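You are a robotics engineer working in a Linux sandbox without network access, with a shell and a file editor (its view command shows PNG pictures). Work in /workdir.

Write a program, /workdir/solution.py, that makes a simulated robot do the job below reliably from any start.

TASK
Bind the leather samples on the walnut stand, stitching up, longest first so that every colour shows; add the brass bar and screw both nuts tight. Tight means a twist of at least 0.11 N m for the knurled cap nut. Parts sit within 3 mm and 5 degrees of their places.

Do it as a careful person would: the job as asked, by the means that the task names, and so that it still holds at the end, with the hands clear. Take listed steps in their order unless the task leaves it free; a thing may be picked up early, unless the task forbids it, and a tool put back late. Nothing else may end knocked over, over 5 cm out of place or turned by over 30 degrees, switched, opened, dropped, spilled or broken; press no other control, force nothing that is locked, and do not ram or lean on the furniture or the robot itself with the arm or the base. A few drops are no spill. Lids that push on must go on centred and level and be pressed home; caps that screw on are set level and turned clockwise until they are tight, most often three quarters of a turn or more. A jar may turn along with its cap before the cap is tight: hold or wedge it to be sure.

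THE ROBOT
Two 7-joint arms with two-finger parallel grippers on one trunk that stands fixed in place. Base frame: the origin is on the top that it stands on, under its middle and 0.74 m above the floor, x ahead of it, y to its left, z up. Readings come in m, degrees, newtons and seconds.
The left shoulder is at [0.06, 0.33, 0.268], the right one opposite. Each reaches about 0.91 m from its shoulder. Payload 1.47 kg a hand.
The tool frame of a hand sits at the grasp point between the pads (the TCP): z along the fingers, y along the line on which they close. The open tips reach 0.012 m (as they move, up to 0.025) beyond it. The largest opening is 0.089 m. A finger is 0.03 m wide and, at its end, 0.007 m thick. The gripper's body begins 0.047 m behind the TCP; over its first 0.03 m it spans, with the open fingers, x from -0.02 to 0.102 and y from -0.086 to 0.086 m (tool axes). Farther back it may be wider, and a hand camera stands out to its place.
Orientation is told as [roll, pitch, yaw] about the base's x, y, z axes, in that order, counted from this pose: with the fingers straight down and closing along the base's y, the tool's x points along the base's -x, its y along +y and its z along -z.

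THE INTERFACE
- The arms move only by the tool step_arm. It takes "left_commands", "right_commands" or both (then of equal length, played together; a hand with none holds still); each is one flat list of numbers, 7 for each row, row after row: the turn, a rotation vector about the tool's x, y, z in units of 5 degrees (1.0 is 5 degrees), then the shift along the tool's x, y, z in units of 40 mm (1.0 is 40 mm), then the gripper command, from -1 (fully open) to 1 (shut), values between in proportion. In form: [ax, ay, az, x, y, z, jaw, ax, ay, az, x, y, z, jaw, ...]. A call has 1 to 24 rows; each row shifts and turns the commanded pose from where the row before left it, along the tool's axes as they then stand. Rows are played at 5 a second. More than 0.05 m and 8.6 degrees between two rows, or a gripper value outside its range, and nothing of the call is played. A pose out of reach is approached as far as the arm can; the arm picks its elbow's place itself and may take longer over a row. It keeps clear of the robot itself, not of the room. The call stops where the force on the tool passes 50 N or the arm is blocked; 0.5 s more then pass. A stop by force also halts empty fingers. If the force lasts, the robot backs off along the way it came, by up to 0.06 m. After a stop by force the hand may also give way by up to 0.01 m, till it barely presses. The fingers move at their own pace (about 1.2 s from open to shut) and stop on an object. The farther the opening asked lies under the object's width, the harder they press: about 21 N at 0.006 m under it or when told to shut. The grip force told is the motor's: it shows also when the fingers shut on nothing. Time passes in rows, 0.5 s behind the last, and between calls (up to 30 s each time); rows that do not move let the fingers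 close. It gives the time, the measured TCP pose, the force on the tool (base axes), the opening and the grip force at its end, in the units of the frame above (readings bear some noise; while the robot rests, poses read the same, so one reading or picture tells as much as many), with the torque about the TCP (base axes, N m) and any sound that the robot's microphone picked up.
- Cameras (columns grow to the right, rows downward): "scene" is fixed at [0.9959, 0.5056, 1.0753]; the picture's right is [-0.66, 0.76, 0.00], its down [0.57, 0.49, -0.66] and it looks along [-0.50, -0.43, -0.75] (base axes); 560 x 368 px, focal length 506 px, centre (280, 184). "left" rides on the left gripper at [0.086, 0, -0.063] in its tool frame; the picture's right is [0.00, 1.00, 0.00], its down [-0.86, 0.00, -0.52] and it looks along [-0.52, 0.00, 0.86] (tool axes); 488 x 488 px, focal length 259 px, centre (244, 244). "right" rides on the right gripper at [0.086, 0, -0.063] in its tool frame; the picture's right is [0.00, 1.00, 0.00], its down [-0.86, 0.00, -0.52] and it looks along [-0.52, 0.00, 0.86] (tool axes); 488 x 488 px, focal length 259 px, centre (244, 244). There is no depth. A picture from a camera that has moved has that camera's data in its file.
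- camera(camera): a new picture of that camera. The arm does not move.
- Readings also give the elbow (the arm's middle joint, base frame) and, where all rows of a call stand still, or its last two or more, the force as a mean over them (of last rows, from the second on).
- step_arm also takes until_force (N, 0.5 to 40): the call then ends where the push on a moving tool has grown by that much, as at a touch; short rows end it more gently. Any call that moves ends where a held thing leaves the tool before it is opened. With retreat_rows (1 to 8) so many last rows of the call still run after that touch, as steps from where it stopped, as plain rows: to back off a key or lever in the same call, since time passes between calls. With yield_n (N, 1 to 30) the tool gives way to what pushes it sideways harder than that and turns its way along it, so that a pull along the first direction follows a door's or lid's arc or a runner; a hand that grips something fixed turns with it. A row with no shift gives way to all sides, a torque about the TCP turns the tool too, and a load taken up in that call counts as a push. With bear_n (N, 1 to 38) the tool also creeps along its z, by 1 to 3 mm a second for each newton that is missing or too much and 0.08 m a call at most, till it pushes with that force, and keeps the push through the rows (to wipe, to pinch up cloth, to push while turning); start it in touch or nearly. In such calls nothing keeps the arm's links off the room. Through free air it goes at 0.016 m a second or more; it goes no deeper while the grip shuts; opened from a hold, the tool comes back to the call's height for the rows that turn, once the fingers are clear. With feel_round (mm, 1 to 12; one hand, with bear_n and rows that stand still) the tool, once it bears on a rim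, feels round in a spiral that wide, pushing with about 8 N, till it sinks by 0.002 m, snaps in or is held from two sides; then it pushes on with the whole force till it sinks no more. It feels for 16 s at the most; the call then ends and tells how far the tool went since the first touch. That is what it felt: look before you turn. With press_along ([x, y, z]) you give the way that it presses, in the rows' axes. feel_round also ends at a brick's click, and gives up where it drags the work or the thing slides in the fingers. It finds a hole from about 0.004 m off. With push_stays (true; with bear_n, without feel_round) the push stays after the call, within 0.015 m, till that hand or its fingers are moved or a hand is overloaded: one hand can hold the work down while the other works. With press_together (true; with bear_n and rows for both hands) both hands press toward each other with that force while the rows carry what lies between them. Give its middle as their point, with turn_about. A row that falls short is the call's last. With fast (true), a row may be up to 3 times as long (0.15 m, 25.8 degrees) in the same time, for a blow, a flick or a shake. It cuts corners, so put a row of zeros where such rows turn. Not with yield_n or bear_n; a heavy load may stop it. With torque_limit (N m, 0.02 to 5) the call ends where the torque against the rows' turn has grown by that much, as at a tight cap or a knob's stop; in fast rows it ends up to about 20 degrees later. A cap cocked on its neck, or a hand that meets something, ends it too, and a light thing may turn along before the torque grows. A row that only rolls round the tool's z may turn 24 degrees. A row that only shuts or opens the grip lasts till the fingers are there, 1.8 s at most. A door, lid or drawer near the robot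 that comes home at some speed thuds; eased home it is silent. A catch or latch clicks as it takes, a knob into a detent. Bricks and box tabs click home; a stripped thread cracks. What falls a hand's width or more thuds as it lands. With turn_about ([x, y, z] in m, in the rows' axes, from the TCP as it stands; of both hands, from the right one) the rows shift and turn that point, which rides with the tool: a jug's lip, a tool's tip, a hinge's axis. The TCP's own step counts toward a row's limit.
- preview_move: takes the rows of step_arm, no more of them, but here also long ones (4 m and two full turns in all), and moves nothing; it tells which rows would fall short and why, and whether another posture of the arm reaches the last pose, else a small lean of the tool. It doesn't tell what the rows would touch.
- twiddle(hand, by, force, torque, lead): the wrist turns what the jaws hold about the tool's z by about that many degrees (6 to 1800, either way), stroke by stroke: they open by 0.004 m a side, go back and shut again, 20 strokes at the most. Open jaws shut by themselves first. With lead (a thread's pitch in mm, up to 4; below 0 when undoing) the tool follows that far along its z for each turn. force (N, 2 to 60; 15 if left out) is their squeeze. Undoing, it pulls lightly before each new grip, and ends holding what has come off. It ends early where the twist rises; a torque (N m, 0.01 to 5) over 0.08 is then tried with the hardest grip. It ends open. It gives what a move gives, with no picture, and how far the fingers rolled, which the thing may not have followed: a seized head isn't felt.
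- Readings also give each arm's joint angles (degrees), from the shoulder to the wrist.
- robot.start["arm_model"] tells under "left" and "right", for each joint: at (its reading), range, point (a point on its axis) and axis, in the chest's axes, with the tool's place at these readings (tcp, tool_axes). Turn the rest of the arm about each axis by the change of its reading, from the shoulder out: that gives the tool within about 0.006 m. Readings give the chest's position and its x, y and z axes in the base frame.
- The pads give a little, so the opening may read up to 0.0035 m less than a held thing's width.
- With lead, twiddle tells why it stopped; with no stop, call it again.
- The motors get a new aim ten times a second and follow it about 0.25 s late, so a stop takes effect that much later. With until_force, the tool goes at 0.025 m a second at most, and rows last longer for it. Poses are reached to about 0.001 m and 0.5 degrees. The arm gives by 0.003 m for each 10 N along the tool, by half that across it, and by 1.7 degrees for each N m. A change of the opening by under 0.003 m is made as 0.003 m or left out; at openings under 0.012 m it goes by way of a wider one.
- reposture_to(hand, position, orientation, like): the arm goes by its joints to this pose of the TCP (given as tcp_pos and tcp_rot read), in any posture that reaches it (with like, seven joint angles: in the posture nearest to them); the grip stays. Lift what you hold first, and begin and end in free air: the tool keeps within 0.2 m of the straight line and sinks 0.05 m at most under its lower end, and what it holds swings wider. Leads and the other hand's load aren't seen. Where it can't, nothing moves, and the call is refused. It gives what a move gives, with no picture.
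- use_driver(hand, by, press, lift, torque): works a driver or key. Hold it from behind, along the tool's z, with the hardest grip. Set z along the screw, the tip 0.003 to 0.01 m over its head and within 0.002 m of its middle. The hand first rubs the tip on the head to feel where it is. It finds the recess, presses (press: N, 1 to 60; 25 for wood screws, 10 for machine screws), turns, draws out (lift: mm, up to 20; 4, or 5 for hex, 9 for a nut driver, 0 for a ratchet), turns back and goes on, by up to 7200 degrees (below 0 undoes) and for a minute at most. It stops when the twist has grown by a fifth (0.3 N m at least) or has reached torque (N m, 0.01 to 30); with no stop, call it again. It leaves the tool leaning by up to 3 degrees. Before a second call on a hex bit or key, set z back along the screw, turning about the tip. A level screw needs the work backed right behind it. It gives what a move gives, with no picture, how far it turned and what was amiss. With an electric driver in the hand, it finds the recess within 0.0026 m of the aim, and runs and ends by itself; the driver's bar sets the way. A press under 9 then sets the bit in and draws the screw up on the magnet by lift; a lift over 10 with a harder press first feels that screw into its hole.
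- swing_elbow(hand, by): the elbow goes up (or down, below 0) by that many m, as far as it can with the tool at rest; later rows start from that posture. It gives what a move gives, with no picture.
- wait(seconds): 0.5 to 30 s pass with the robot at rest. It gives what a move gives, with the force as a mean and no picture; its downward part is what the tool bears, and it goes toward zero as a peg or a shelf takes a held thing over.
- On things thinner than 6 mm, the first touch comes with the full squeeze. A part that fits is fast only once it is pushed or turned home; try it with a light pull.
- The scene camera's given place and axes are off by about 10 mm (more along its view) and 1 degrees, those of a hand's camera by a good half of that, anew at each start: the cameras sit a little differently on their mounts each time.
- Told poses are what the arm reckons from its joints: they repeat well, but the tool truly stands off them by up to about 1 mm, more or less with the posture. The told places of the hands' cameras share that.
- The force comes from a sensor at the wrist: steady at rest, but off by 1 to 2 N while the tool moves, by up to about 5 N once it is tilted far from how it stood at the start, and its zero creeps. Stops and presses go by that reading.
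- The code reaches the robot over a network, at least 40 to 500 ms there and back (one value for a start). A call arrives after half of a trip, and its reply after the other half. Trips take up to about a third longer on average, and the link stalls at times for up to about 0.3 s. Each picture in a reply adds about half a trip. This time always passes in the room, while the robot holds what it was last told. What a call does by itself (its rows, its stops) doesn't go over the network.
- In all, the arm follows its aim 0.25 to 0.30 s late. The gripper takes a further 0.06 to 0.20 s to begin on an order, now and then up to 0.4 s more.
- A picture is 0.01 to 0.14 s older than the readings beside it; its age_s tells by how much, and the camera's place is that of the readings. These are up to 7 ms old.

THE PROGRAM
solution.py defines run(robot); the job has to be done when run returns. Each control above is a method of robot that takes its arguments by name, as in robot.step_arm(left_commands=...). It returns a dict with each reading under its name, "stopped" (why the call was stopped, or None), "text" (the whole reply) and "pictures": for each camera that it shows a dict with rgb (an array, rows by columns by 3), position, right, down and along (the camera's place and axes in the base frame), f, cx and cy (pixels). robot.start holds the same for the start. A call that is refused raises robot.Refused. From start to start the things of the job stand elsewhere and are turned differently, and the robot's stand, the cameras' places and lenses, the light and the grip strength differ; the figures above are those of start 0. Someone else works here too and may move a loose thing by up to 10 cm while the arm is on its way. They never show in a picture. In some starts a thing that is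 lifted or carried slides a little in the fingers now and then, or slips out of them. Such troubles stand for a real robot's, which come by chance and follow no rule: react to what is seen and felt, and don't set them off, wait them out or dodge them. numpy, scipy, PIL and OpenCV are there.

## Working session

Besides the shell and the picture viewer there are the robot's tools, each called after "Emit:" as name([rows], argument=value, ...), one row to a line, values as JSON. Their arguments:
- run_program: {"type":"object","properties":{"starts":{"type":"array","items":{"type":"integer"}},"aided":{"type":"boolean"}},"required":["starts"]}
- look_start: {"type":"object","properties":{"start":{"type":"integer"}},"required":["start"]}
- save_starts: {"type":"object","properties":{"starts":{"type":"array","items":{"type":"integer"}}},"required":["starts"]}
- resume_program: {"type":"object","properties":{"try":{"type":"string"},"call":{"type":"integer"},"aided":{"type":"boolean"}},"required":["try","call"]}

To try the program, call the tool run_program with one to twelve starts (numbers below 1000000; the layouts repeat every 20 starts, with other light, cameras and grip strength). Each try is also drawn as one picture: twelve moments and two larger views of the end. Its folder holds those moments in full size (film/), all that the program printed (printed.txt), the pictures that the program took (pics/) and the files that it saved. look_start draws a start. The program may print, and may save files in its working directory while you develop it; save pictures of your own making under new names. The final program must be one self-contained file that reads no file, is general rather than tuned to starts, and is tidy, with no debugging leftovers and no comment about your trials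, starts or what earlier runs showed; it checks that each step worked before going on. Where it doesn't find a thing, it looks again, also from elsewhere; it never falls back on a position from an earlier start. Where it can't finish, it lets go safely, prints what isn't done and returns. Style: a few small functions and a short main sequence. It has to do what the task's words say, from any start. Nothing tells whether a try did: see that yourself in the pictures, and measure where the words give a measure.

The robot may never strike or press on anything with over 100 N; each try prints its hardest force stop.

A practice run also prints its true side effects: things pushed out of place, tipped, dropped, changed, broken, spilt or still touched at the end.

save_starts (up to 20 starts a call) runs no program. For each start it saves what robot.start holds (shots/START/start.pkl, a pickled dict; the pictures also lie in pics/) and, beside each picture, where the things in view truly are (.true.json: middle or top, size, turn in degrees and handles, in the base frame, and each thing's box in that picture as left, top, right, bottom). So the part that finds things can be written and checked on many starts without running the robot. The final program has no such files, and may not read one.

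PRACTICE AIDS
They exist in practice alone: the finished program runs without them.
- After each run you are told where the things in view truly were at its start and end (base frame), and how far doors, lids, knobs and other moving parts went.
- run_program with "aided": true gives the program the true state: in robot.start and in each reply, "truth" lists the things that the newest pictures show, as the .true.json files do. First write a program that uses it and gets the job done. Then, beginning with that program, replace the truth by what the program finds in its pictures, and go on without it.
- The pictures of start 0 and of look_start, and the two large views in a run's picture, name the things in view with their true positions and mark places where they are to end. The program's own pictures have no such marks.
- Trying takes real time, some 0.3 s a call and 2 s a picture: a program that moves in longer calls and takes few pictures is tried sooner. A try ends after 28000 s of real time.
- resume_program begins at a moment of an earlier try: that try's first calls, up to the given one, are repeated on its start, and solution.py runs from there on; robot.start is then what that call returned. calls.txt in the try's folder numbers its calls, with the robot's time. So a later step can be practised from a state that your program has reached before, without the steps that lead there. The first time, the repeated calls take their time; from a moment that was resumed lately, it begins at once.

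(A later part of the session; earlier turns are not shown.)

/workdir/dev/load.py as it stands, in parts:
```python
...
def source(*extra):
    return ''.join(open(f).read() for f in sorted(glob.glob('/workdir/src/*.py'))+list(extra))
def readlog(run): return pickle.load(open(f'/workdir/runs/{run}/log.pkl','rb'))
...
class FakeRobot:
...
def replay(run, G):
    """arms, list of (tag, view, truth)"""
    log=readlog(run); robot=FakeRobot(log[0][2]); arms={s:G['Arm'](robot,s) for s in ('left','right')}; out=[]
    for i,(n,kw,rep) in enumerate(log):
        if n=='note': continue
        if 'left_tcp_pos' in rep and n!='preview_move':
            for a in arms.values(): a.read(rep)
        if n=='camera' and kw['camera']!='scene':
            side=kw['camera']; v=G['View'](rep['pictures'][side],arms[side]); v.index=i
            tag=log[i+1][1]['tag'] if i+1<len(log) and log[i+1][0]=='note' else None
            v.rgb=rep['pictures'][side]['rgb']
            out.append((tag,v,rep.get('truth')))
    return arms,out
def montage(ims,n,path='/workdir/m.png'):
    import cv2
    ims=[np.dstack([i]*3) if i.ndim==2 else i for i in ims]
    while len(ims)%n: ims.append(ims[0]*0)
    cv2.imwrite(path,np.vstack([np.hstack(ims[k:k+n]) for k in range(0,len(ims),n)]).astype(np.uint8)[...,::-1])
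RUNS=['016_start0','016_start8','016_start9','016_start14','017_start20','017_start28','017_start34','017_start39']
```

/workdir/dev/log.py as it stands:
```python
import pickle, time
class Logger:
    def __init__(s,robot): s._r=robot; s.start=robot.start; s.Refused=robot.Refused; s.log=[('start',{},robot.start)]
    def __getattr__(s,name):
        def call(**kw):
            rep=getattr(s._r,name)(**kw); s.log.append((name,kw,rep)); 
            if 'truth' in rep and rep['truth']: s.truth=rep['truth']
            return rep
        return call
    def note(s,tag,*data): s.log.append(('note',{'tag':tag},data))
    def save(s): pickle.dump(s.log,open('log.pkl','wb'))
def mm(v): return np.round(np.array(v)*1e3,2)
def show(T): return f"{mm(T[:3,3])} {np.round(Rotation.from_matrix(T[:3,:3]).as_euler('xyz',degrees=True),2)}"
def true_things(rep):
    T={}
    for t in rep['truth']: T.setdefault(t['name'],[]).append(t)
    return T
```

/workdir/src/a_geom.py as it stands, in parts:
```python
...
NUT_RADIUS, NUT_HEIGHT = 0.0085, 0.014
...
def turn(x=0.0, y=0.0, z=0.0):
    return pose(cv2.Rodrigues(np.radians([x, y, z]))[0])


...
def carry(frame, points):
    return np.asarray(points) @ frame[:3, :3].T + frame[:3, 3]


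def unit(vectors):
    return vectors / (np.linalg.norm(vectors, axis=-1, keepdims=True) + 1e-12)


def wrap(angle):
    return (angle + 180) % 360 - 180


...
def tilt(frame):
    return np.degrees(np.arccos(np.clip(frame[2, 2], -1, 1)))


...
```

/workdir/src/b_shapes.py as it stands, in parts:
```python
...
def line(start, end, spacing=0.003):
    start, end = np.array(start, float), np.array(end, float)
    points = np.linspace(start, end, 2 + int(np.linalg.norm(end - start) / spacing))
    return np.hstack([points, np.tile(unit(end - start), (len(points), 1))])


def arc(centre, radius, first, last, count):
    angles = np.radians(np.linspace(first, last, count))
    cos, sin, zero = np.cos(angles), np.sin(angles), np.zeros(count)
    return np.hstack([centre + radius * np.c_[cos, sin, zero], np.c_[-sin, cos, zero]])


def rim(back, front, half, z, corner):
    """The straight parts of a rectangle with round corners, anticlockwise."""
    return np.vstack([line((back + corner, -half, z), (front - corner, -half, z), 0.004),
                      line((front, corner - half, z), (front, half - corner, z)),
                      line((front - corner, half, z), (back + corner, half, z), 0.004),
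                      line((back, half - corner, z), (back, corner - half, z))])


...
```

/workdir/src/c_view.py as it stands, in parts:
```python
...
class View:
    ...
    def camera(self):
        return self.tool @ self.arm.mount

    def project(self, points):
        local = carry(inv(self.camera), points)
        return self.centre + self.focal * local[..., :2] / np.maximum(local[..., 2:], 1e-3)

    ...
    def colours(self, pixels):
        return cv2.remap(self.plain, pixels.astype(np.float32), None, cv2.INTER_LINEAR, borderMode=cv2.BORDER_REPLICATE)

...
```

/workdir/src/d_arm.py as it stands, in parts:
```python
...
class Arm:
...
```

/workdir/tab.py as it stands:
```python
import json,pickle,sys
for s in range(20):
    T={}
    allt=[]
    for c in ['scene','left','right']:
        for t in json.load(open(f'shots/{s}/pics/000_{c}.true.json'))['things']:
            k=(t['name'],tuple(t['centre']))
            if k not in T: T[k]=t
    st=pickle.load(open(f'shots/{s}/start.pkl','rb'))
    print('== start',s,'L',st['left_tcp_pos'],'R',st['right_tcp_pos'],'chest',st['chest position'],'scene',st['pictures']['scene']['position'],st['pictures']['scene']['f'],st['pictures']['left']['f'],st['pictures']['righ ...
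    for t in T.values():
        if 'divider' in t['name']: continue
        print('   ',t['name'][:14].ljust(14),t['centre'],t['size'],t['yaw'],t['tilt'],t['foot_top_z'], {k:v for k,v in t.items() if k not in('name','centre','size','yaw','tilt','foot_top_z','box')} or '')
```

View /workdir/m.png

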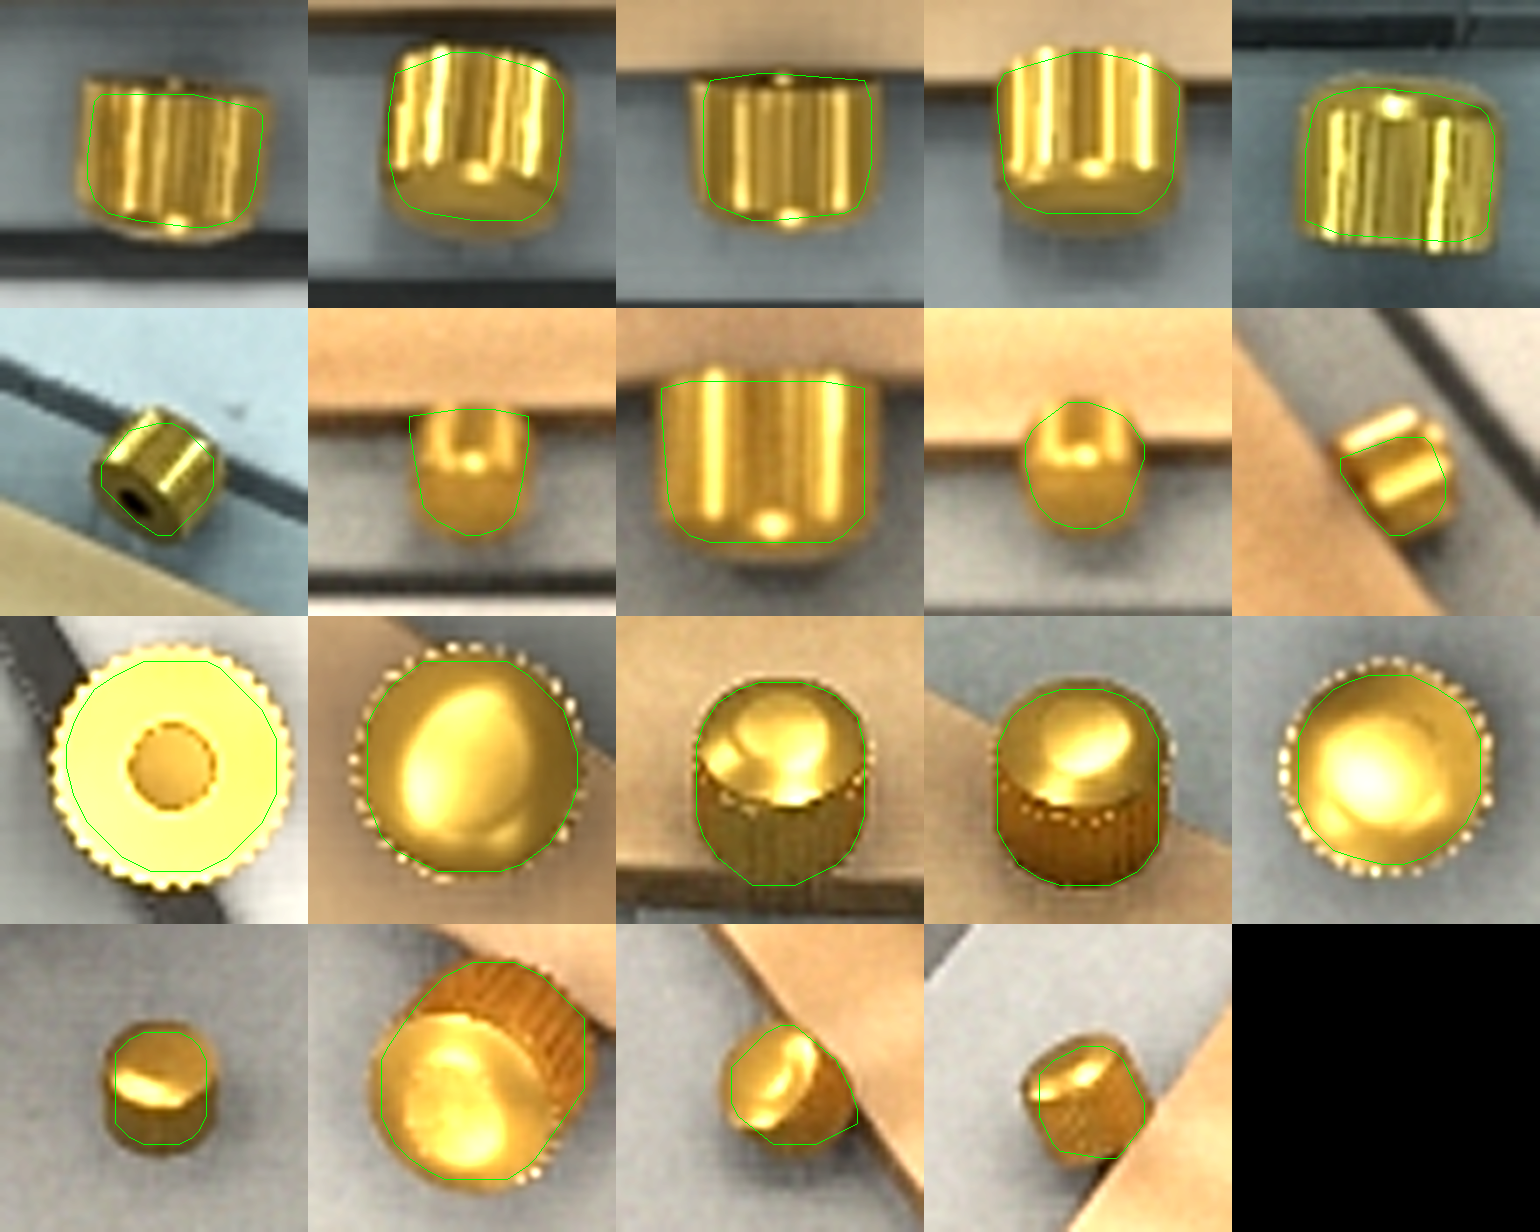

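```bash
cd /workdir; cat > /tmp/brass.py <<'EOF'
from scipy.ndimage import median_filter
COMPASS = arc((0, 0, 0), 1, 0, 352.5, 48)[:, :2]
def nut_points(profile): return np.vstack([arc((0, 0, z-0.007), radius, 0, 345, 24)[:, :3] for radius, z in profile])
PROFILE=((0.0084, 0), (0.0084, 0.0105), (0.0072, 0.0127), (0.004, NUT_HEIGHT))
def blueness(view):
    red, green, blue = view.image.transpose(2, 0, 1) + 4
    return blue / np.percentile(blue / green, 85), green, red

def brass_blobs(view):
    """The convex outlines of a picture's brass-coloured areas."""
    blue, green, red = blueness(view)
    mask = (blue < 0.56 * green) & (red > 0.95*green) & (red < 2 * green)
    mask = cv2.morphologyEx(mask.astype(np.uint8), cv2.MORPH_OPEN, np.ones((3, 3)))
    contours, _ = cv2.findContours(mask, cv2.RETR_EXTERNAL, cv2.CHAIN_APPROX_NONE)
    return [cv2.convexHull(contour)[:, 0].astype(float) for contour in contours if len(contour) > 20]

def fine_outline(view, blob):
    blue, green, _ = blueness(view)
    middle = (blob.max(0) + blob.min(0)) / 2
    radii = (((blob - middle) @ COMPASS.T).max(0) / np.maximum(COMPASS @ COMPASS.T, 1e-6)).min(1)
    steps = radii[:, None] + np.arange(-1, 4, 0.25)
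    other = cv2.remap((blue - 0.42 * green).astype(np.float32), (middle + steps[..., None] * COMPASS[:, None]).astype(np.float32), None, cv2.INTER_LINEAR)
    brass = 1 - np.clip(other / np.maximum(other[:, -4:].mean(1, keepdims=True), 1), 0, 1)
    return middle + COMPASS * (radii + median_filter(brass.sum(1) * 0.25 - 1.125, 5, mode="wrap"))[:, None]

TURNS = np.array([turn(z=yaw) @ turn(y=t) for t in range(0, 181, 15) for yaw in range(0, 360, 10) if t % 180 or not yaw])
def costs(view, outline, middle, points, turns=TURNS):
    bodies = middle + points @ turns[:, :3, :3].transpose(0, 2, 1)
    gaps = (outline @ COMPASS.T).max(0) - (view.project(bodies) @ COMPASS.T).max(1)
    offsets = gaps @ COMPASS * 2 / len(COMPASS)
    rest = gaps - offsets @ COMPASS.T
    return rest, offsets

def bore_contrast(view, frame):
    if unit(view.camera[:3, 3] - frame[:3, 3]) @ frame[:3, 2] > -0.35:
        return 0.0
    inner, outer = (np.median(view.colours(view.project(carry(frame, arc((0, 0, 0), radius, 0, 345, 24)[:, :3]))[None])[..., :2].sum(2)) for radius in (0.002, 0.0055))
    return np.log(inner / outer)
EOF
cat > /tmp/p7.py <<'EOF'
import sys,time; sys.path.insert(0,'/workdir/dev')
from load import *
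exec(source('/workdir/dev/log.py','/tmp/brass.py'))
import pickle
cal=pickle.load(open('/workdir/dev/cal.pkl','rb')); ims=[]; D=[]
for run in RUNS:
    arms,V=replay(run,globals())
    for s in arms: arms[s].mount=cal[run][s]
    for t,v,tr in V:
        if t!='brass': continue
        for x in tr:
            c=np.array(x['centre']); p=v.project(c)
            if 'cap nut' in x['name'] and np.linalg.norm(p-(244,192))<25:
                b=fine_outline(v,min(brass_blobs(v),key=lambda b:np.linalg.norm(b.mean(0)-p)))
                o=p.astype(int)-22; im=cv2.resize(v.rgb[o[1]:o[1]+44,o[0]:o[0]+44],None,fx=5,fy=5,interpolation=cv2.INTER_CUBIC)
                im=np.clip(im*1.4,0,255).astype(np.uint8)
                cv2.polylines(im,[((b-o)*5+2.5).astype(np.int32)],True,(0,255,0))
                ims.append(im); D.append((run,x,v,b))
montage(ims,7)
def prof(p): return ((p[0],0),(p[0],p[1]),(p[2],p[3]),(p[4],p[5]),(0,p[6]))
def res(p):
    out=[]
    for run,x,v,b in D:
        if x['tilt']==33: continue
        R=turn(z=x['yaw']-90*np.sign(90-x['yaw']+0.1)*-1)@turn(y=90) if x['tilt']==88 else turn(y=x['tilt'])
        r,_=costs(v,b,np.array(x['centre']),nut_points(prof(p/1000)),R[None]); out.append(r[0])
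    return np.hstack(out)
r=least_squares(res,[8.4,10.5,7.2,12.5,4,13.7,14],loss='cauchy',f_scale=0.4); print(r.x.round(2),np.median(abs(r.fun)))
EOF
python3 /tmp/p7.py
```

```text
[ 8.57  9.19  7.87 11.22  6.74 11.89 13.05] 0.3278999049110701
```

View /workdir/m.png

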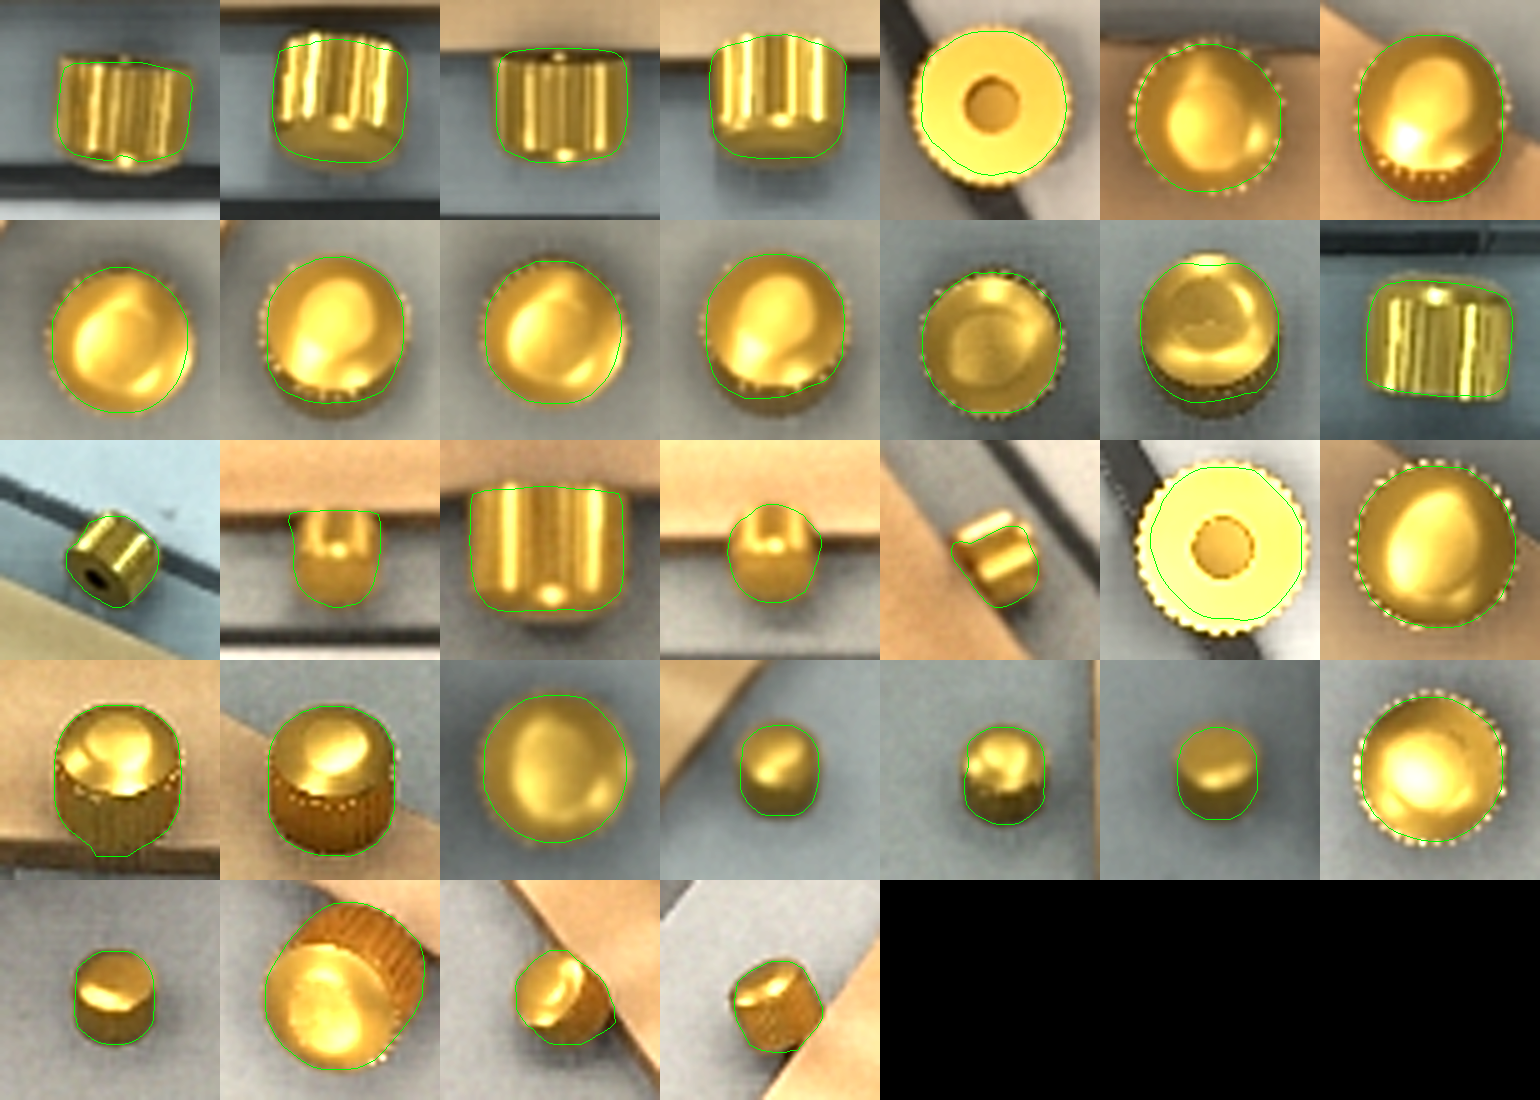

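```bash
cd /workdir; cat >> /tmp/brass.py <<'EOF'
PROFILE=((0.0085, 0), (0.0085, 0.0105), (0.0074, 0.0122), (0.005, 0.0134), (0.002, NUT_HEIGHT))
NUT_POINTS=nut_points(PROFILE)
def nut_scores(view, middle, turns, points=None, W=1.0, C=0.3, span=5):
    """for each turn the best score and pixel offset"""
    points=NUT_POINTS if points is None else points
    pixels = view.project(middle + points @ turns[:, :3, :3].transpose(0, 2, 1))
    reach = (pixels @ COMPASS.T).max(1)     # N,48
    centre = view.project(middle)
    reach = reach - COMPASS @ centre
    radii = (reach[:, None, :] / np.maximum(COMPASS @ COMPASS.T, 1e-6))
    normals = COMPASS[radii.argmin(2)]; rim = centre + radii.min(2)[..., None] * COMPASS
    shifts = np.array(list(itertools.product(np.arange(-span, span + 0.1, 1.0), repeat=2)))
    sh = np.log(view.image + 6); F = np.dstack([sh[..., 1] - sh[..., 2], sh[..., :2].mean(2)]).astype(np.float32)
    def at(p): return cv2.remap(F, p.reshape(len(turns), -1, 2).astype(np.float32), None, cv2.INTER_LINEAR).reshape(*p.shape[:-1], 2)
    def score(shifts):
        p = rim[:, None] + shifts[:, :, None]
        step = at(p - 1.0 * normals[:, None]) - at(p + 1.0 * normals[:, None])
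        s = np.clip(step[..., 0], 0, None)
        return (np.sqrt(s) * np.sqrt(W * abs(step[..., 1]) + s)).clip(0, C*3).mean(2)
    S = score(np.tile(shifts, (len(turns), 1, 1))); best = shifts[S.argmax(1)]
    fine = best[:, None] + np.array(list(itertools.product((-0.5, -0.25, 0, 0.25, 0.5), repeat=2)))
    S = score(fine)
    return S.max(1), fine[np.arange(len(turns)), S.argmax(1)]
EOF
cat > /tmp/p8.py <<'EOF'
import sys,time; sys.path.insert(0,'/workdir/dev')
from load import *
exec(source('/workdir/dev/log.py','/tmp/brass.py'))
import pickle
cal=pickle.load(open('/workdir/dev/cal.pkl','rb')); ims=[]; N=[]
for run in RUNS:
    arms,V=replay(run,globals())
    for s in arms: arms[s].mount=cal[run][s]
    nuts={}
    for t,v,tr in V:
        if t!='brass': continue
        for x in tr:
            if 'cap nut' in x['name'] and np.linalg.norm(v.project(np.array(x['centre']))-(244,192))<25: nuts.setdefault(tuple(x['centre']),(x,[]))[1].append(v)
    N+=[(run,*n) for n in nuts.values()]
TL=np.array([tilt(T) for T in TURNS]); AZ=np.degrees(np.arctan2(TURNS[:,1,2],TURNS[:,0,2]))
def trueR(x): return turn(z=90)@turn(y=90) if x['tilt']==88 else turn(z=5)@turn(y=x['tilt'])
if len(sys.argv)>1:
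    from scipy.optimize import minimize
    def prof(p): return ((p[0],0),(p[0],p[1]),(p[2],p[3]),(p[4],p[5]),(0,p[6]))
    def f(p): return -np.mean([nut_scores(v,np.array(x['centre']),trueR(x)[None],nut_points(prof(p/1000)),span=3)[0][0] for run,x,vs in N for v in vs if x['tilt']!=33])
    r=minimize(f,[8.5,10.5,7.4,12.2,5,13.4,14],method='Powell',options=dict(maxfev=250)); print(r.x.round(2),r.fun); sys.exit()
for run,x,views in N:
    t0=time.time(); c=np.array(x['centre']); R=[nut_scores(v,c,TURNS) for v in views[:2]]
    S=sum(r[0] for r in R)/len(R); S=S/S.max(); k=S.argmax()
    side=np.where(TL.round()==90,S,0); ks=side.argmax(); opp=side[abs(wrap(AZ-AZ[ks]))>150].max()
    print(run[4:].ljust(8),x['tilt'],len(R),f"best {TL[k]:.0f}/{AZ[k]:.0f}  up {S[0]:.2f} inv {S[-1]:.2f} side {S[ks]:.2f}@{AZ[ks]:.0f} opp {opp:.2f} t30 {S[TL.round()==30].max():.2f}@{AZ[np.where(TL.round()==30,S,0).argmax()]:.0f}",round(time.time()-t0,1))
    for v,r in zip(views,R):
        p=v.project(c); o=p.astype(int)-22; im=cv2.resize(v.rgb[o[1]:o[1]+44,o[0]:o[0]+44],None,fx=5,fy=5,interpolation=cv2.INTER_CUBIC)
        im=np.clip(im*1.4,0,255).astype(np.uint8); b=cv2.convexHull((v.project(c+carry(TURNS[k],NUT_POINTS))+r[1][k]).astype(np.float32))[:,0]
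        cv2.polylines(im,[((b-o)*5+2.5).astype(np.int32)],True,(0,255,0)); ims.append(im)
montage(ims,7)
EOF
python3 /tmp/p8.py; python3 /tmp/p8.py prof
```

```text
start0   88 2 best 75/90  up 0.84 inv 0.84 side 0.98@80 opp 0.94 t30 0.86@-100 0.3
start0   88 2 best 90/90  up 0.79 inv 0.79 side 1.00@90 opp 0.92 t30 0.79@110 0.2
start8   180 1 best 120/90  up 0.71 inv 0.79 side 0.75@10 opp 0.73 t30 0.97@0 0.1
start8   0 2 best 0/0  up 1.00 inv 0.95 side 0.80@120 opp 0.78 t30 0.90@130 0.2
start9   0 2 best 15/140  up 1.00 inv 0.95 side 0.88@80 opp 0.85 t30 0.89@150 0.2
start9   0 2 best 0/0  up 1.00 inv 0.94 side 0.88@80 opp 0.84 t30 0.89@150 0.2
start14  0 2 best 0/0  up 1.00 inv 0.97 side 0.82@0 opp 0.78 t30 0.88@-170 0.2
start20  88 2 best 90/80  up 0.82 inv 0.81 side 1.00@80 opp 0.96 t30 0.85@-170 0.2
start20  88 2 best 90/90  up 0.86 inv 0.88 side 1.00@90 opp 0.92 t30 0.88@180 0.2
start28  180 1 best 150/-170  up 0.65 inv 0.71 side 0.72@160 opp 0.64 t30 0.98@10 0.1
start28  0 2 best 180/0  up 0.99 inv 1.00 side 0.83@-90 opp 0.82 t30 0.82@-90 0.2
start34  0 2 best 0/0  up 1.00 inv 0.98 side 0.89@-130 opp 0.88 t30 0.91@-60 0.2
start34  0 1 best 150/150  up 0.96 inv 0.95 side 0.96@-30 opp 0.94 t30 1.00@-30 0.1
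start39  0 2 best 0/0  up 1.00 inv 0.99 side 0.88@-150 opp 0.86 t30 0.85@160 0.2
start39  33 2 best 150/170  up 0.77 inv 0.75 side 0.79@100 opp 0.76 t30 0.98@-10 0.2
[ 8.52 10.    7.33 11.9   3.29 13.4  14.08] -0.46614188
```

View /workdir/m.png

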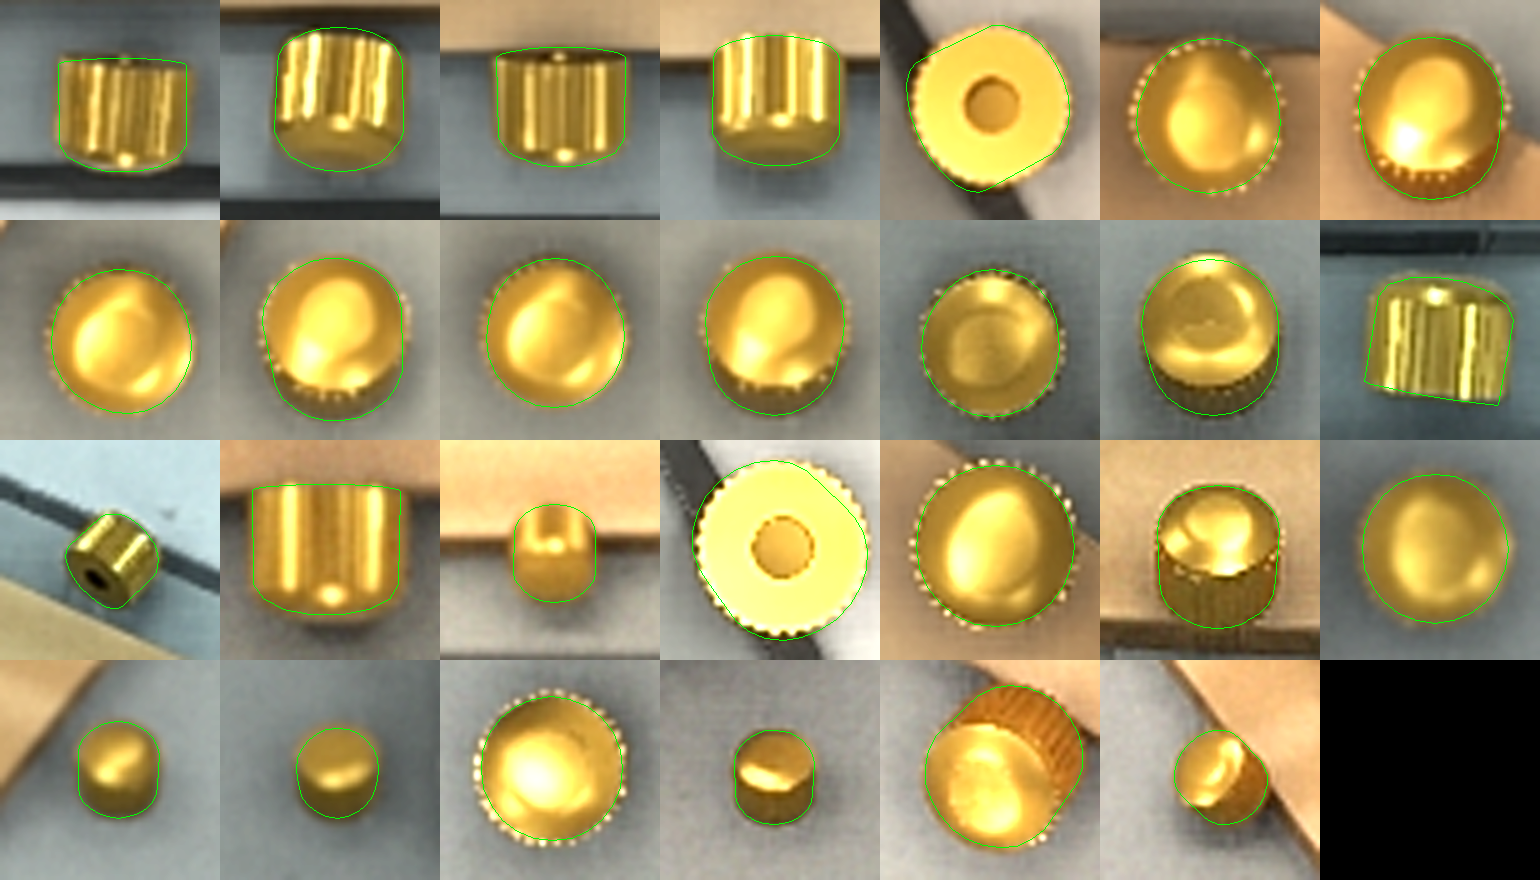

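```bash
cd /workdir; sed -n 12,74p dev/e2.py; sed -n 1,40p runs/008_start2/printed.txt | cut -c1-220
```

```text
    robot=Logger(robot)
    try: main(robot)
    finally: robot.save()
def true_all(robot):
    T={}
    for n,k,r in robot.log:
        if n in('start','camera') and r.get('truth'):
            for name,v in true_things(r).items():
                if 'nut' in name and len(v)<2 and name in T: continue
                T[name]=v
    return T
def main(robot):
    T=true_things(robot.start); L=Arm(robot,'left')
    t=T['walnut sample stand'][0]; stand=shift(*t['centre'][:2])@turn(z=t['yaw']-90)@shift(-0.065)
    views=[]
    for x,yaw in ((0.03,0),(0.07,0),(0.0,40)):
        L.move(stand@shift(x,0,0.14)@turn(z=yaw)@DOWN); views.append(L.look())
    fit_mount(L,views,(.6,.6,.6,.01,.01,.01),True)
    stand=search(views,stand_outline,stand,(.005,.005,0),.001)
    for i in range(2):
        s,q=fit(views,stand_outline,stand,(2,2,3,.005,.005,.005))
        axis=np.cross(s[:3,2],(0,0,1)); axis=np.degrees(views[0].tool[:3,:3].T@axis)
        L.mount=turn(*axis)@L.mount
        fit_mount(L,views,(0,0,.6,.01,.01,.01),False)
    stand,q=fit(views,stand_outline,stand,(0,0,3,.005,.005,.005)); print('stand',show(stand),q)
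    print('MOUNT',L.mount.tolist())
    S=sorted([v[0] for k,v in T.items() if 'leather' in k],key=lambda t:-t['size'][1])+T['brass binding bar']
    for k,t in enumerate(S):
        bar=k==10
        if bar:
            out=bar_outline; Ln=0.025; gx=0; depth=0.0065; yaw=(t['yaw']-90+60)%180-60
            s=shift(*t['centre'][:2],t['centre'][2]+0.004)@turn(z=yaw)
        else:
            Ln=t['size'][1]; out=sample_outline(Ln); depth=0.0065
            s=shift(*t['centre'][:2],0.021)@turn(z=t['yaw']-90)@shift(0.014-Ln/2)
            gx=min(Ln/2-0.014,0.055)
        grasp=lambda s:s@shift(gx,0,finger_reach(0.054)-depth)@DOWN
        L.jaw=1-2*0.066/FULLY_OPEN
        L.move(pose(L.aim[:3,:3],[*L.aim[:2,3],0.14]),shift(z=0.1)@grasp(s),shift(z=0.03)@grasp(s))
        v=L.look(); s,q=fit([v],out,s,(2,2,3,.005,.005,.005)); print(t['name'],show(s),round(q,2))
        s=shift(*s[:3,3])@turn(z=heading(s))
        L.move(grasp(s),step=0.01); L.grip(0.045)
        held=inv(L.tool)@s
        ok=L.move(shift(z=0.1)@grasp(s),step=0.02); print(' lift',L.opening,L.stopped)
        hov=stand@shift(0.03,0,POST_TOP+0.018)@inv(held)
        L.move(pose(hov[:3,:3],[*hov[:2,3],L.aim[2,3]]),hov)
        v=L.look(); h,q=fit([v],out,v.tool@held,(1,3,1,.003,.002,.002)); h=inv(v.tool)@h; print(' held',show(inv(DOWN)@held),'->',show(inv(DOWN)@h),round(q,2))
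        box=Box(v.tool@h,(-.014,Ln-.014),(-.027,.027),(-.008,0)); stack=Box(stand,(-.014,.138),(-.027,.027),(0,.018+.005*k))
        s2,q=fit([v],stand_outline,stand,(0,0,3,.005,.005,.001),[box]+[stack]*(k>0)); print(' stand',show(s2),round(q,2))
        at=lambda z,dx=0,dy=0:s2@shift(dx,dy,z)@inv(h)
        th=0.008 if bar else 0.005
        L.settle(at(POST_TOP+0.002+th))
        ok=L.move(at(POST_TOP-0.001),step=0.002,until_force=3); print(' down',ok,show(inv(s2)@L.tool@h))
        if not ok:
            L.look(); return
        top=0.0183+0.005*k+th
        if top+0.006<POST_TOP-0.002: L.move(at(top+0.006),step=0.01,until_force=6)
        L.move(at(top-0.003),step=0.002,until_force=3); print(' seat',show(inv(s2)@L.tool@h),top,L.force,bool(L.stopped))
        L.grip(0.066); L.move(at(0.115)); v=L.look()
        f,q=fit([v],out,s2@shift(0,0,top),(1,1,3,.003,.003,.003)); print(' lies',show(inv(s2)@f),round(q,2))
        stand,q=fit([v],stand_outline,stand,(0,0,3,.005,.005,.001),[Box(stand,(-.014,.138),(-.027,.027),(0,top))])
    print('STAND',stand.tolist())
    L.move(shift(z=0.05)@L.aim)
stand [205.33  43.55   0.62] [ 0.   -0.    7.19] 0.7820299500831946
MOUNT [[0.011799363028676818, -0.8566103961187939, -0.5158288517457331, 0.093247521032484], [0.9998762220384557, 0.004738387343315458, 0.015002942627696657, -0.004224227594206476], [-0.01040747972482984, -0.5159420286685
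black leather sample [169.6  245.94  21.62] [0.01 0.27 0.46] 0.79
 lift 0.0536 None
 held [-54.75   0.19 -15.77] [-0.1  -0.2  -0.14] -> [-54.71  -0.45 -15.92] [0.03 0.12 0.4 ] 0.66
 stand [205.75  43.12   0.98] [ 0.   -0.    7.26] 0.67
 down True [ 0.13 -0.32 86.11] [ 0.13 -0.19  0.04]
 seat [ 0.37 -0.88 24.81] [ 0.03 -0.18  0.04] 0.0233 [ 0.1 -0.1 -0.4] True
 lies [ 0.16 -0.89 21.57] [-0.16  0.34 -1.27] 0.38
red leather sample [163.85 -61.51  21.94] [0.26 0.47 0.36] 0.8
 lift 0.054 None
 held [-54.88   0.07 -15.76] [-0.    0.1  -0.04] -> [-54.36  -0.32 -16.06] [0.16 0.38 0.26] 0.73
 stand [205.86  43.16   0.85] [0.   0.   7.35] 0.6
 down True [-5.100e-01  8.000e-02  8.661e+01] [-0.14  0.18 -0.19]
 seat [-0.34 -0.14 28.91] [-0.14  0.18 -0.19] 0.028300000000000002 [-0.1 -0.1  0.3] True
 lies [ 0.51  1.38 21.02] [0.06 1.04 0.26] 0.53
blue leather sample [ 163.6  -225.22   21.98] [-0.55  0.56  0.32] 0.78
 lift 0.054 None
 held [-51.8    0.26 -16.02] [ 0.1   0.   -0.18] -> [-51.59  -0.2  -16.11] [0.09 0.47 0.16] 0.78
 stand [205.38  43.31   1.01] [0.   0.   7.31] 0.73
 down True [-7.000e-02 -4.600e-01  8.721e+01] [-0.01  0.17  0.35]
 seat [-0.05 -0.09 33.8 ] [-0.11  0.27  0.35] 0.033299999999999996 [ 0.1  0.3 -0.3] True
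 lies [ 0.8  -0.35 27.76] [-0.16  1.12 -0.33] 0.51
brown leather sample [169.1  163.59  22.22] [-0.22  0.47  0.47] 0.9
 lift 0.0536 None
 held [-45.93  -0.35 -15.89] [-0.3   0.1   0.17] -> [-45.66  -0.37 -16.55] [-0.05  0.44  0.38] 0.73
 stand [205.56  43.32   1.18] [0.   0.   7.34] 0.71
 down True [-0.22 -0.11 86.4 ] [ 0.44 -0.16 -0.15]
 seat [ 0.09  0.13 38.48] [ 0.34 -0.06 -0.16] 0.038299999999999994 [0.  0.1 1.2] True
 lies [-0.69  0.57 37.57] [-0.06 -0.1  -0.08] 0.74
green leather sample [ 164.17 -143.41   21.62] [-0.07  0.23  0.34] 0.8
 lift 0.0536 None
 held [-39.73   0.16 -15.98] [0.   0.   0.24] -> [-39.69  -0.28 -16.18] [0.01 0.23 0.31] 0.72
 stand [205.33  43.14   1.16] [0.   0.   7.26] 0.79
 down True [-6.000e-02 -1.400e-01  8.691e+01] [ 0.21 -0.27  0.15]
 seat [ 0.12 -0.27 43.61] [ 0.21 -0.27  0.15] 0.0433 [-0.1  0.3  0.3] True
 lies [-0.37  0.19 43.15] [ 0.04 -0.1   0.23] 0.78
orange leather sample [ 334.52 -143.09   21.2 ] [ 0.02 -0.33  0.35] 0.85
 lift 0.054 None
 held [-33.53   0.21 -16.18] [0.2  0.2  0.45] -> [-33.76  -0.39 -15.77] [0.18 0.4  0.47] 0.85
```

```bash
cd /workdir; python3 - <<'EOF'
import sys; sys.path.insert(0,'dev')
from load import *
exec(source())
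seen={}
for run in RUNS:
    for n,kw,rep in readlog(run):
        if n=='camera':
            for t in rep['truth']:
                if not any(k in t['name'] for k in ('leather','cap nut','stand','binding')): seen[(t['name'],tuple(t['centre']))]=t
for k,t in sorted(seen.items()): print(t['name'],t['centre'],t['size'],t['yaw'],t['foot_top_z'])
import pickle
cal=pickle.load(open('dev/cal.pkl','rb')); ims=[]
arms,V=replay('017_start28',globals()); arms['left'].mount=cal['017_start28']['left']
v=V[4][1]; im=cv2.resize(v.rgb,None,fx=2,fy=2,interpolation=cv2.INTER_CUBIC)
st=pickle.load(open('shots/8/start.pkl','rb')); p=st['pictures']['scene']
im2=cv2.resize(p['rgb'][:244,:300],None,fx=4,fy=4,interpolation=cv2.INTER_CUBIC)
cv2.imwrite('m.png',np.hstack([im[:,:600],im2[:,:1000]])[...,::-1])
EOF
python3 tab.py | grep -E "blue|yellow" | awk '{print $1,$3,$4,$5,$9}' | paste - - 
```

```text
blue dauber [0.197, -0.33, 0.058] [0.022, 0.022, 0.104] 90.0 [0.006, 0.11]
brown dauber [0.239, -0.33, 0.058] [0.022, 0.022, 0.104] 90.0 [0.006, 0.11]
crack filler jar [-0.119, 0.2, 0.03] [0.07, 0.07, 0.06] 116.0 [0.0, 0.06]
letter a type [0.287, 0.523, 0.02] [0.017, 0.021, 0.023] 90.0 [0.008, 0.031]
letter n type [0.287, 0.577, 0.02] [0.016, 0.021, 0.023] 90.0 [0.008, 0.031]
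letter o type [0.179, 0.523, 0.02] [0.02, 0.021, 0.023] 90.0 [0.008, 0.031]
letter w type [0.233, 0.523, 0.02] [0.024, 0.021, 0.023] 90.0 [0.008, 0.031]
long divider [0.416, -0.62, 0.025] [0.233, 0.006, 0.034] 90.0 [0.008, 0.042]
red dauber [0.281, -0.33, 0.058] [0.022, 0.022, 0.104] 90.0 [0.006, 0.11]
sample board [0.254, -0.155, 0.008] [0.232, 0.31, 0.016] 92.0 [0.0, 0.016]
sample board [0.296, 0.245, 0.008] [0.232, 0.31, 0.016] 90.0 [0.0, 0.016]
sample board [0.299, -0.177, 0.008] [0.232, 0.31, 0.016] 89.0 [0.0, 0.016]
sample board [0.3, -0.147, 0.008] [0.232, 0.31, 0.016] 95.0 [0.0, 0.016]
sample board [0.311, 0.239, 0.008] [0.232, 0.31, 0.016] 86.0 [0.0, 0.016]
sample board [0.318, -0.159, 0.008] [0.232, 0.31, 0.016] 88.0 [0.0, 0.016]
sample board [0.32, -0.153, 0.008] [0.232, 0.31, 0.016] 86.0 [0.0, 0.016]
sample board [0.322, 0.243, 0.008] [0.232, 0.31, 0.016] 91.0 [0.0, 0.016]
short divider [0.391, -0.328, 0.025] [0.117, 0.006, 0.034] -180.0 [0.008, 0.042]
walnut shoe-care box [0.27, -0.62, 0.022] [0.301, 0.152, 0.044] 90.0 [0.0, 0.044]
blue s [0.235, -0.229, 0.005]	yellow [0.397, -0.241, 0.019] 86.0
blue s [0.24, -0.233, 0.005]	yellow [0.402, -0.224, 0.019] 93.0
blue s [0.215, -0.224, 0.005]	yellow [0.377, -0.224, 0.019] 90.0
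blue s [0.193, -0.225, 0.005]	yellow [0.354, -0.24, 0.019] 84.0
blue s [0.184, -0.245, 0.005]	yellow [0.347, -0.241, 0.019] 91.0
blue s [0.222, -0.243, 0.005]	yellow [0.384, -0.246, 0.019] 89.0
blue s [0.237, -0.236, 0.005]	yellow [0.399, -0.236, 0.019] 90.0
blue s [0.18, -0.198, 0.005]	yellow [0.343, -0.195, 0.019] 91.0
blue s [0.219, -0.258, 0.005]	yellow [0.381, -0.259, 0.019] 89.0
blue s [0.178, -0.24, 0.005]	yellow [0.34, -0.234, 0.019] 92.0
blue s [0.211, -0.244, 0.005]	yellow [0.374, -0.244, 0.019] 90.0
blue s [0.236, -0.238, 0.005]	yellow [0.398, -0.226, 0.019] 94.0
blue s [0.23, -0.238, 0.005]	yellow [0.392, -0.251, 0.019] 85.0
blue s [0.175, -0.218, 0.005]	yellow [0.337, -0.224, 0.019] 88.0
blue s [0.236, -0.238, 0.005]	yellow [0.399, -0.244, 0.019] 88.0
blue s [0.153, -0.226, 0.005]	yellow [0.316, -0.218, 0.019] 93.0
blue s [0.245, -0.242, 0.005]	yellow [0.408, -0.241, 0.019] 90.0
blue s [0.22, -0.229, 0.005]	yellow [0.382, -0.237, 0.019] 87.0
blue s [0.24, -0.227, 0.005]	yellow [0.402, -0.227, 0.019] 90.0
blue s [0.229, -0.236, 0.005]	yellow [0.39, -0.221, 0.019] 95.0
```

View /workdir/m.png

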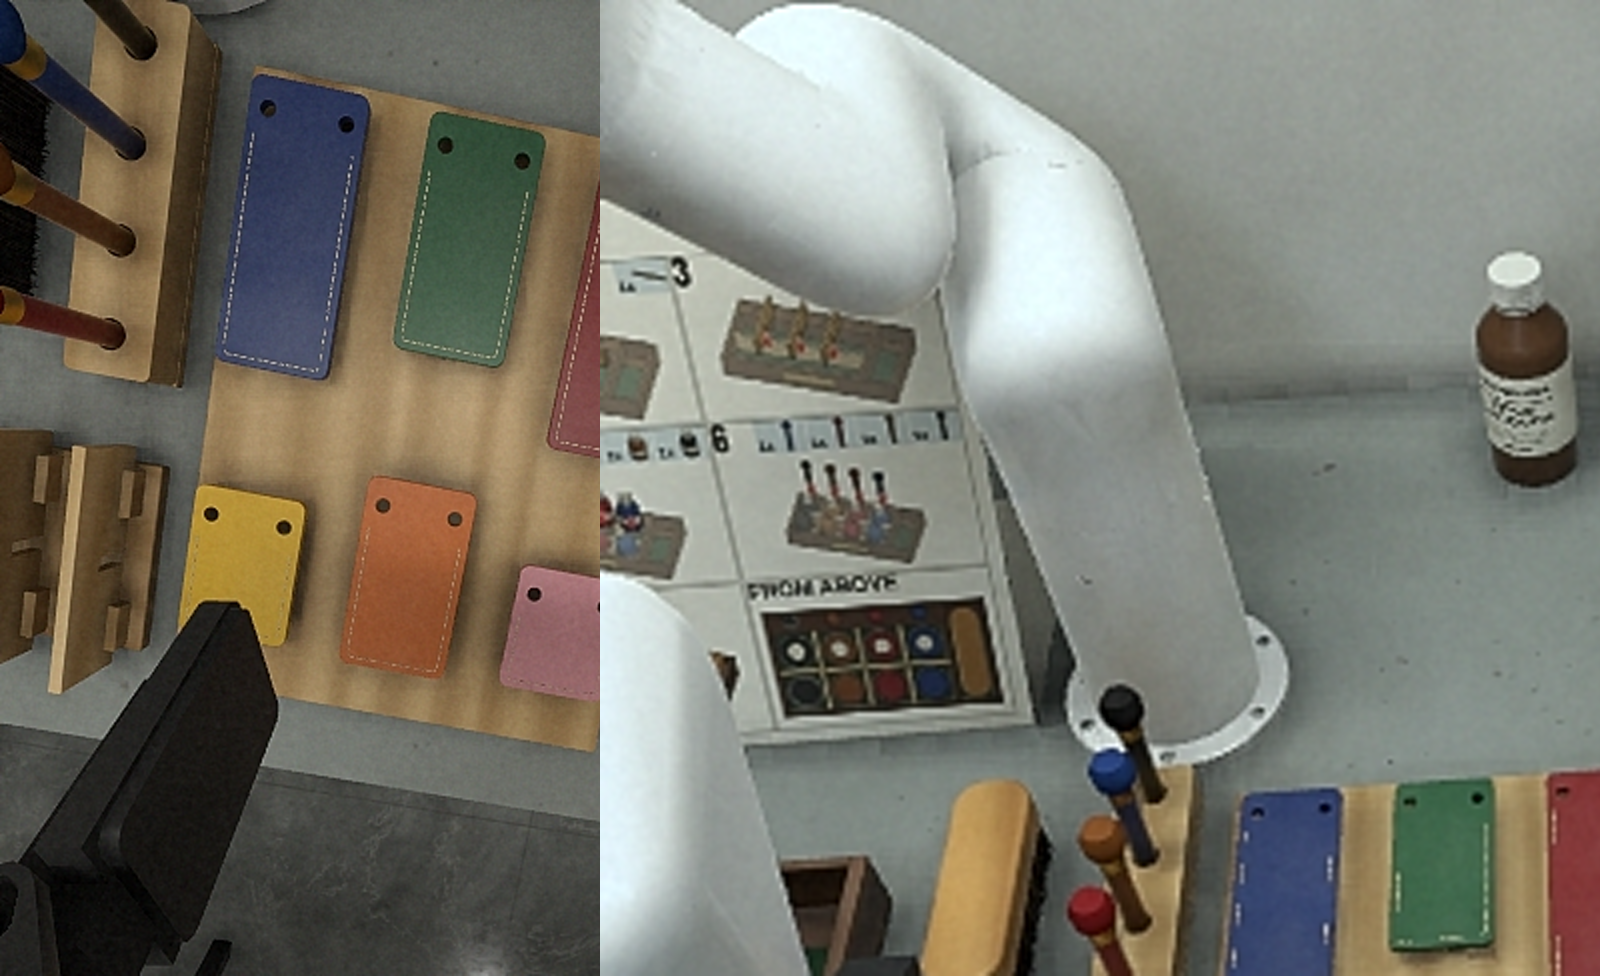

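```bash
cd /workdir; python3 - <<'EOF'
import sys; sys.path.insert(0,'dev')
from load import *
exec(source())
ims=[]
for s in (1,11):
    st=pickle.load(open(f'shots/{s}/start.pkl','rb')); p=st['pictures']['scene']
    A=Arm(FakeRobot(st),'left'); R=np.array([p['right'],p['down'],p['along']])
    def pr(P): q=(P-p['position'])@R.T; return p['f']*q[...,:2]/q[...,2:]+(p['cx']-.5,p['cy']-.5)
    # rectify onto the tool's plane x=0
    ys,zs=np.meshgrid(np.arange(-0.11,0.11,0.0003),np.arange(-0.14,0.03,0.0003))
    P=carry(A.tool,np.stack([0*ys,ys,zs],-1)); im=cv2.remap(p['rgb'],pr(P).astype(np.float32),None,cv2.INTER_CUBIC)
    for y in np.arange(-0.1,0.11,0.02): cv2.line(im,(int((y+.11)/.0003),0),(int((y+.11)/.0003),600),(255,0,0))
    for z in np.arange(-0.14,0.03,0.02): cv2.line(im,(0,int((z+.14)/.0003)),(800,int((z+.14)/.0003)),(255,0,0))
    ims.append(im)
montage(ims,2)
EOF
```

```text
(no output)
```

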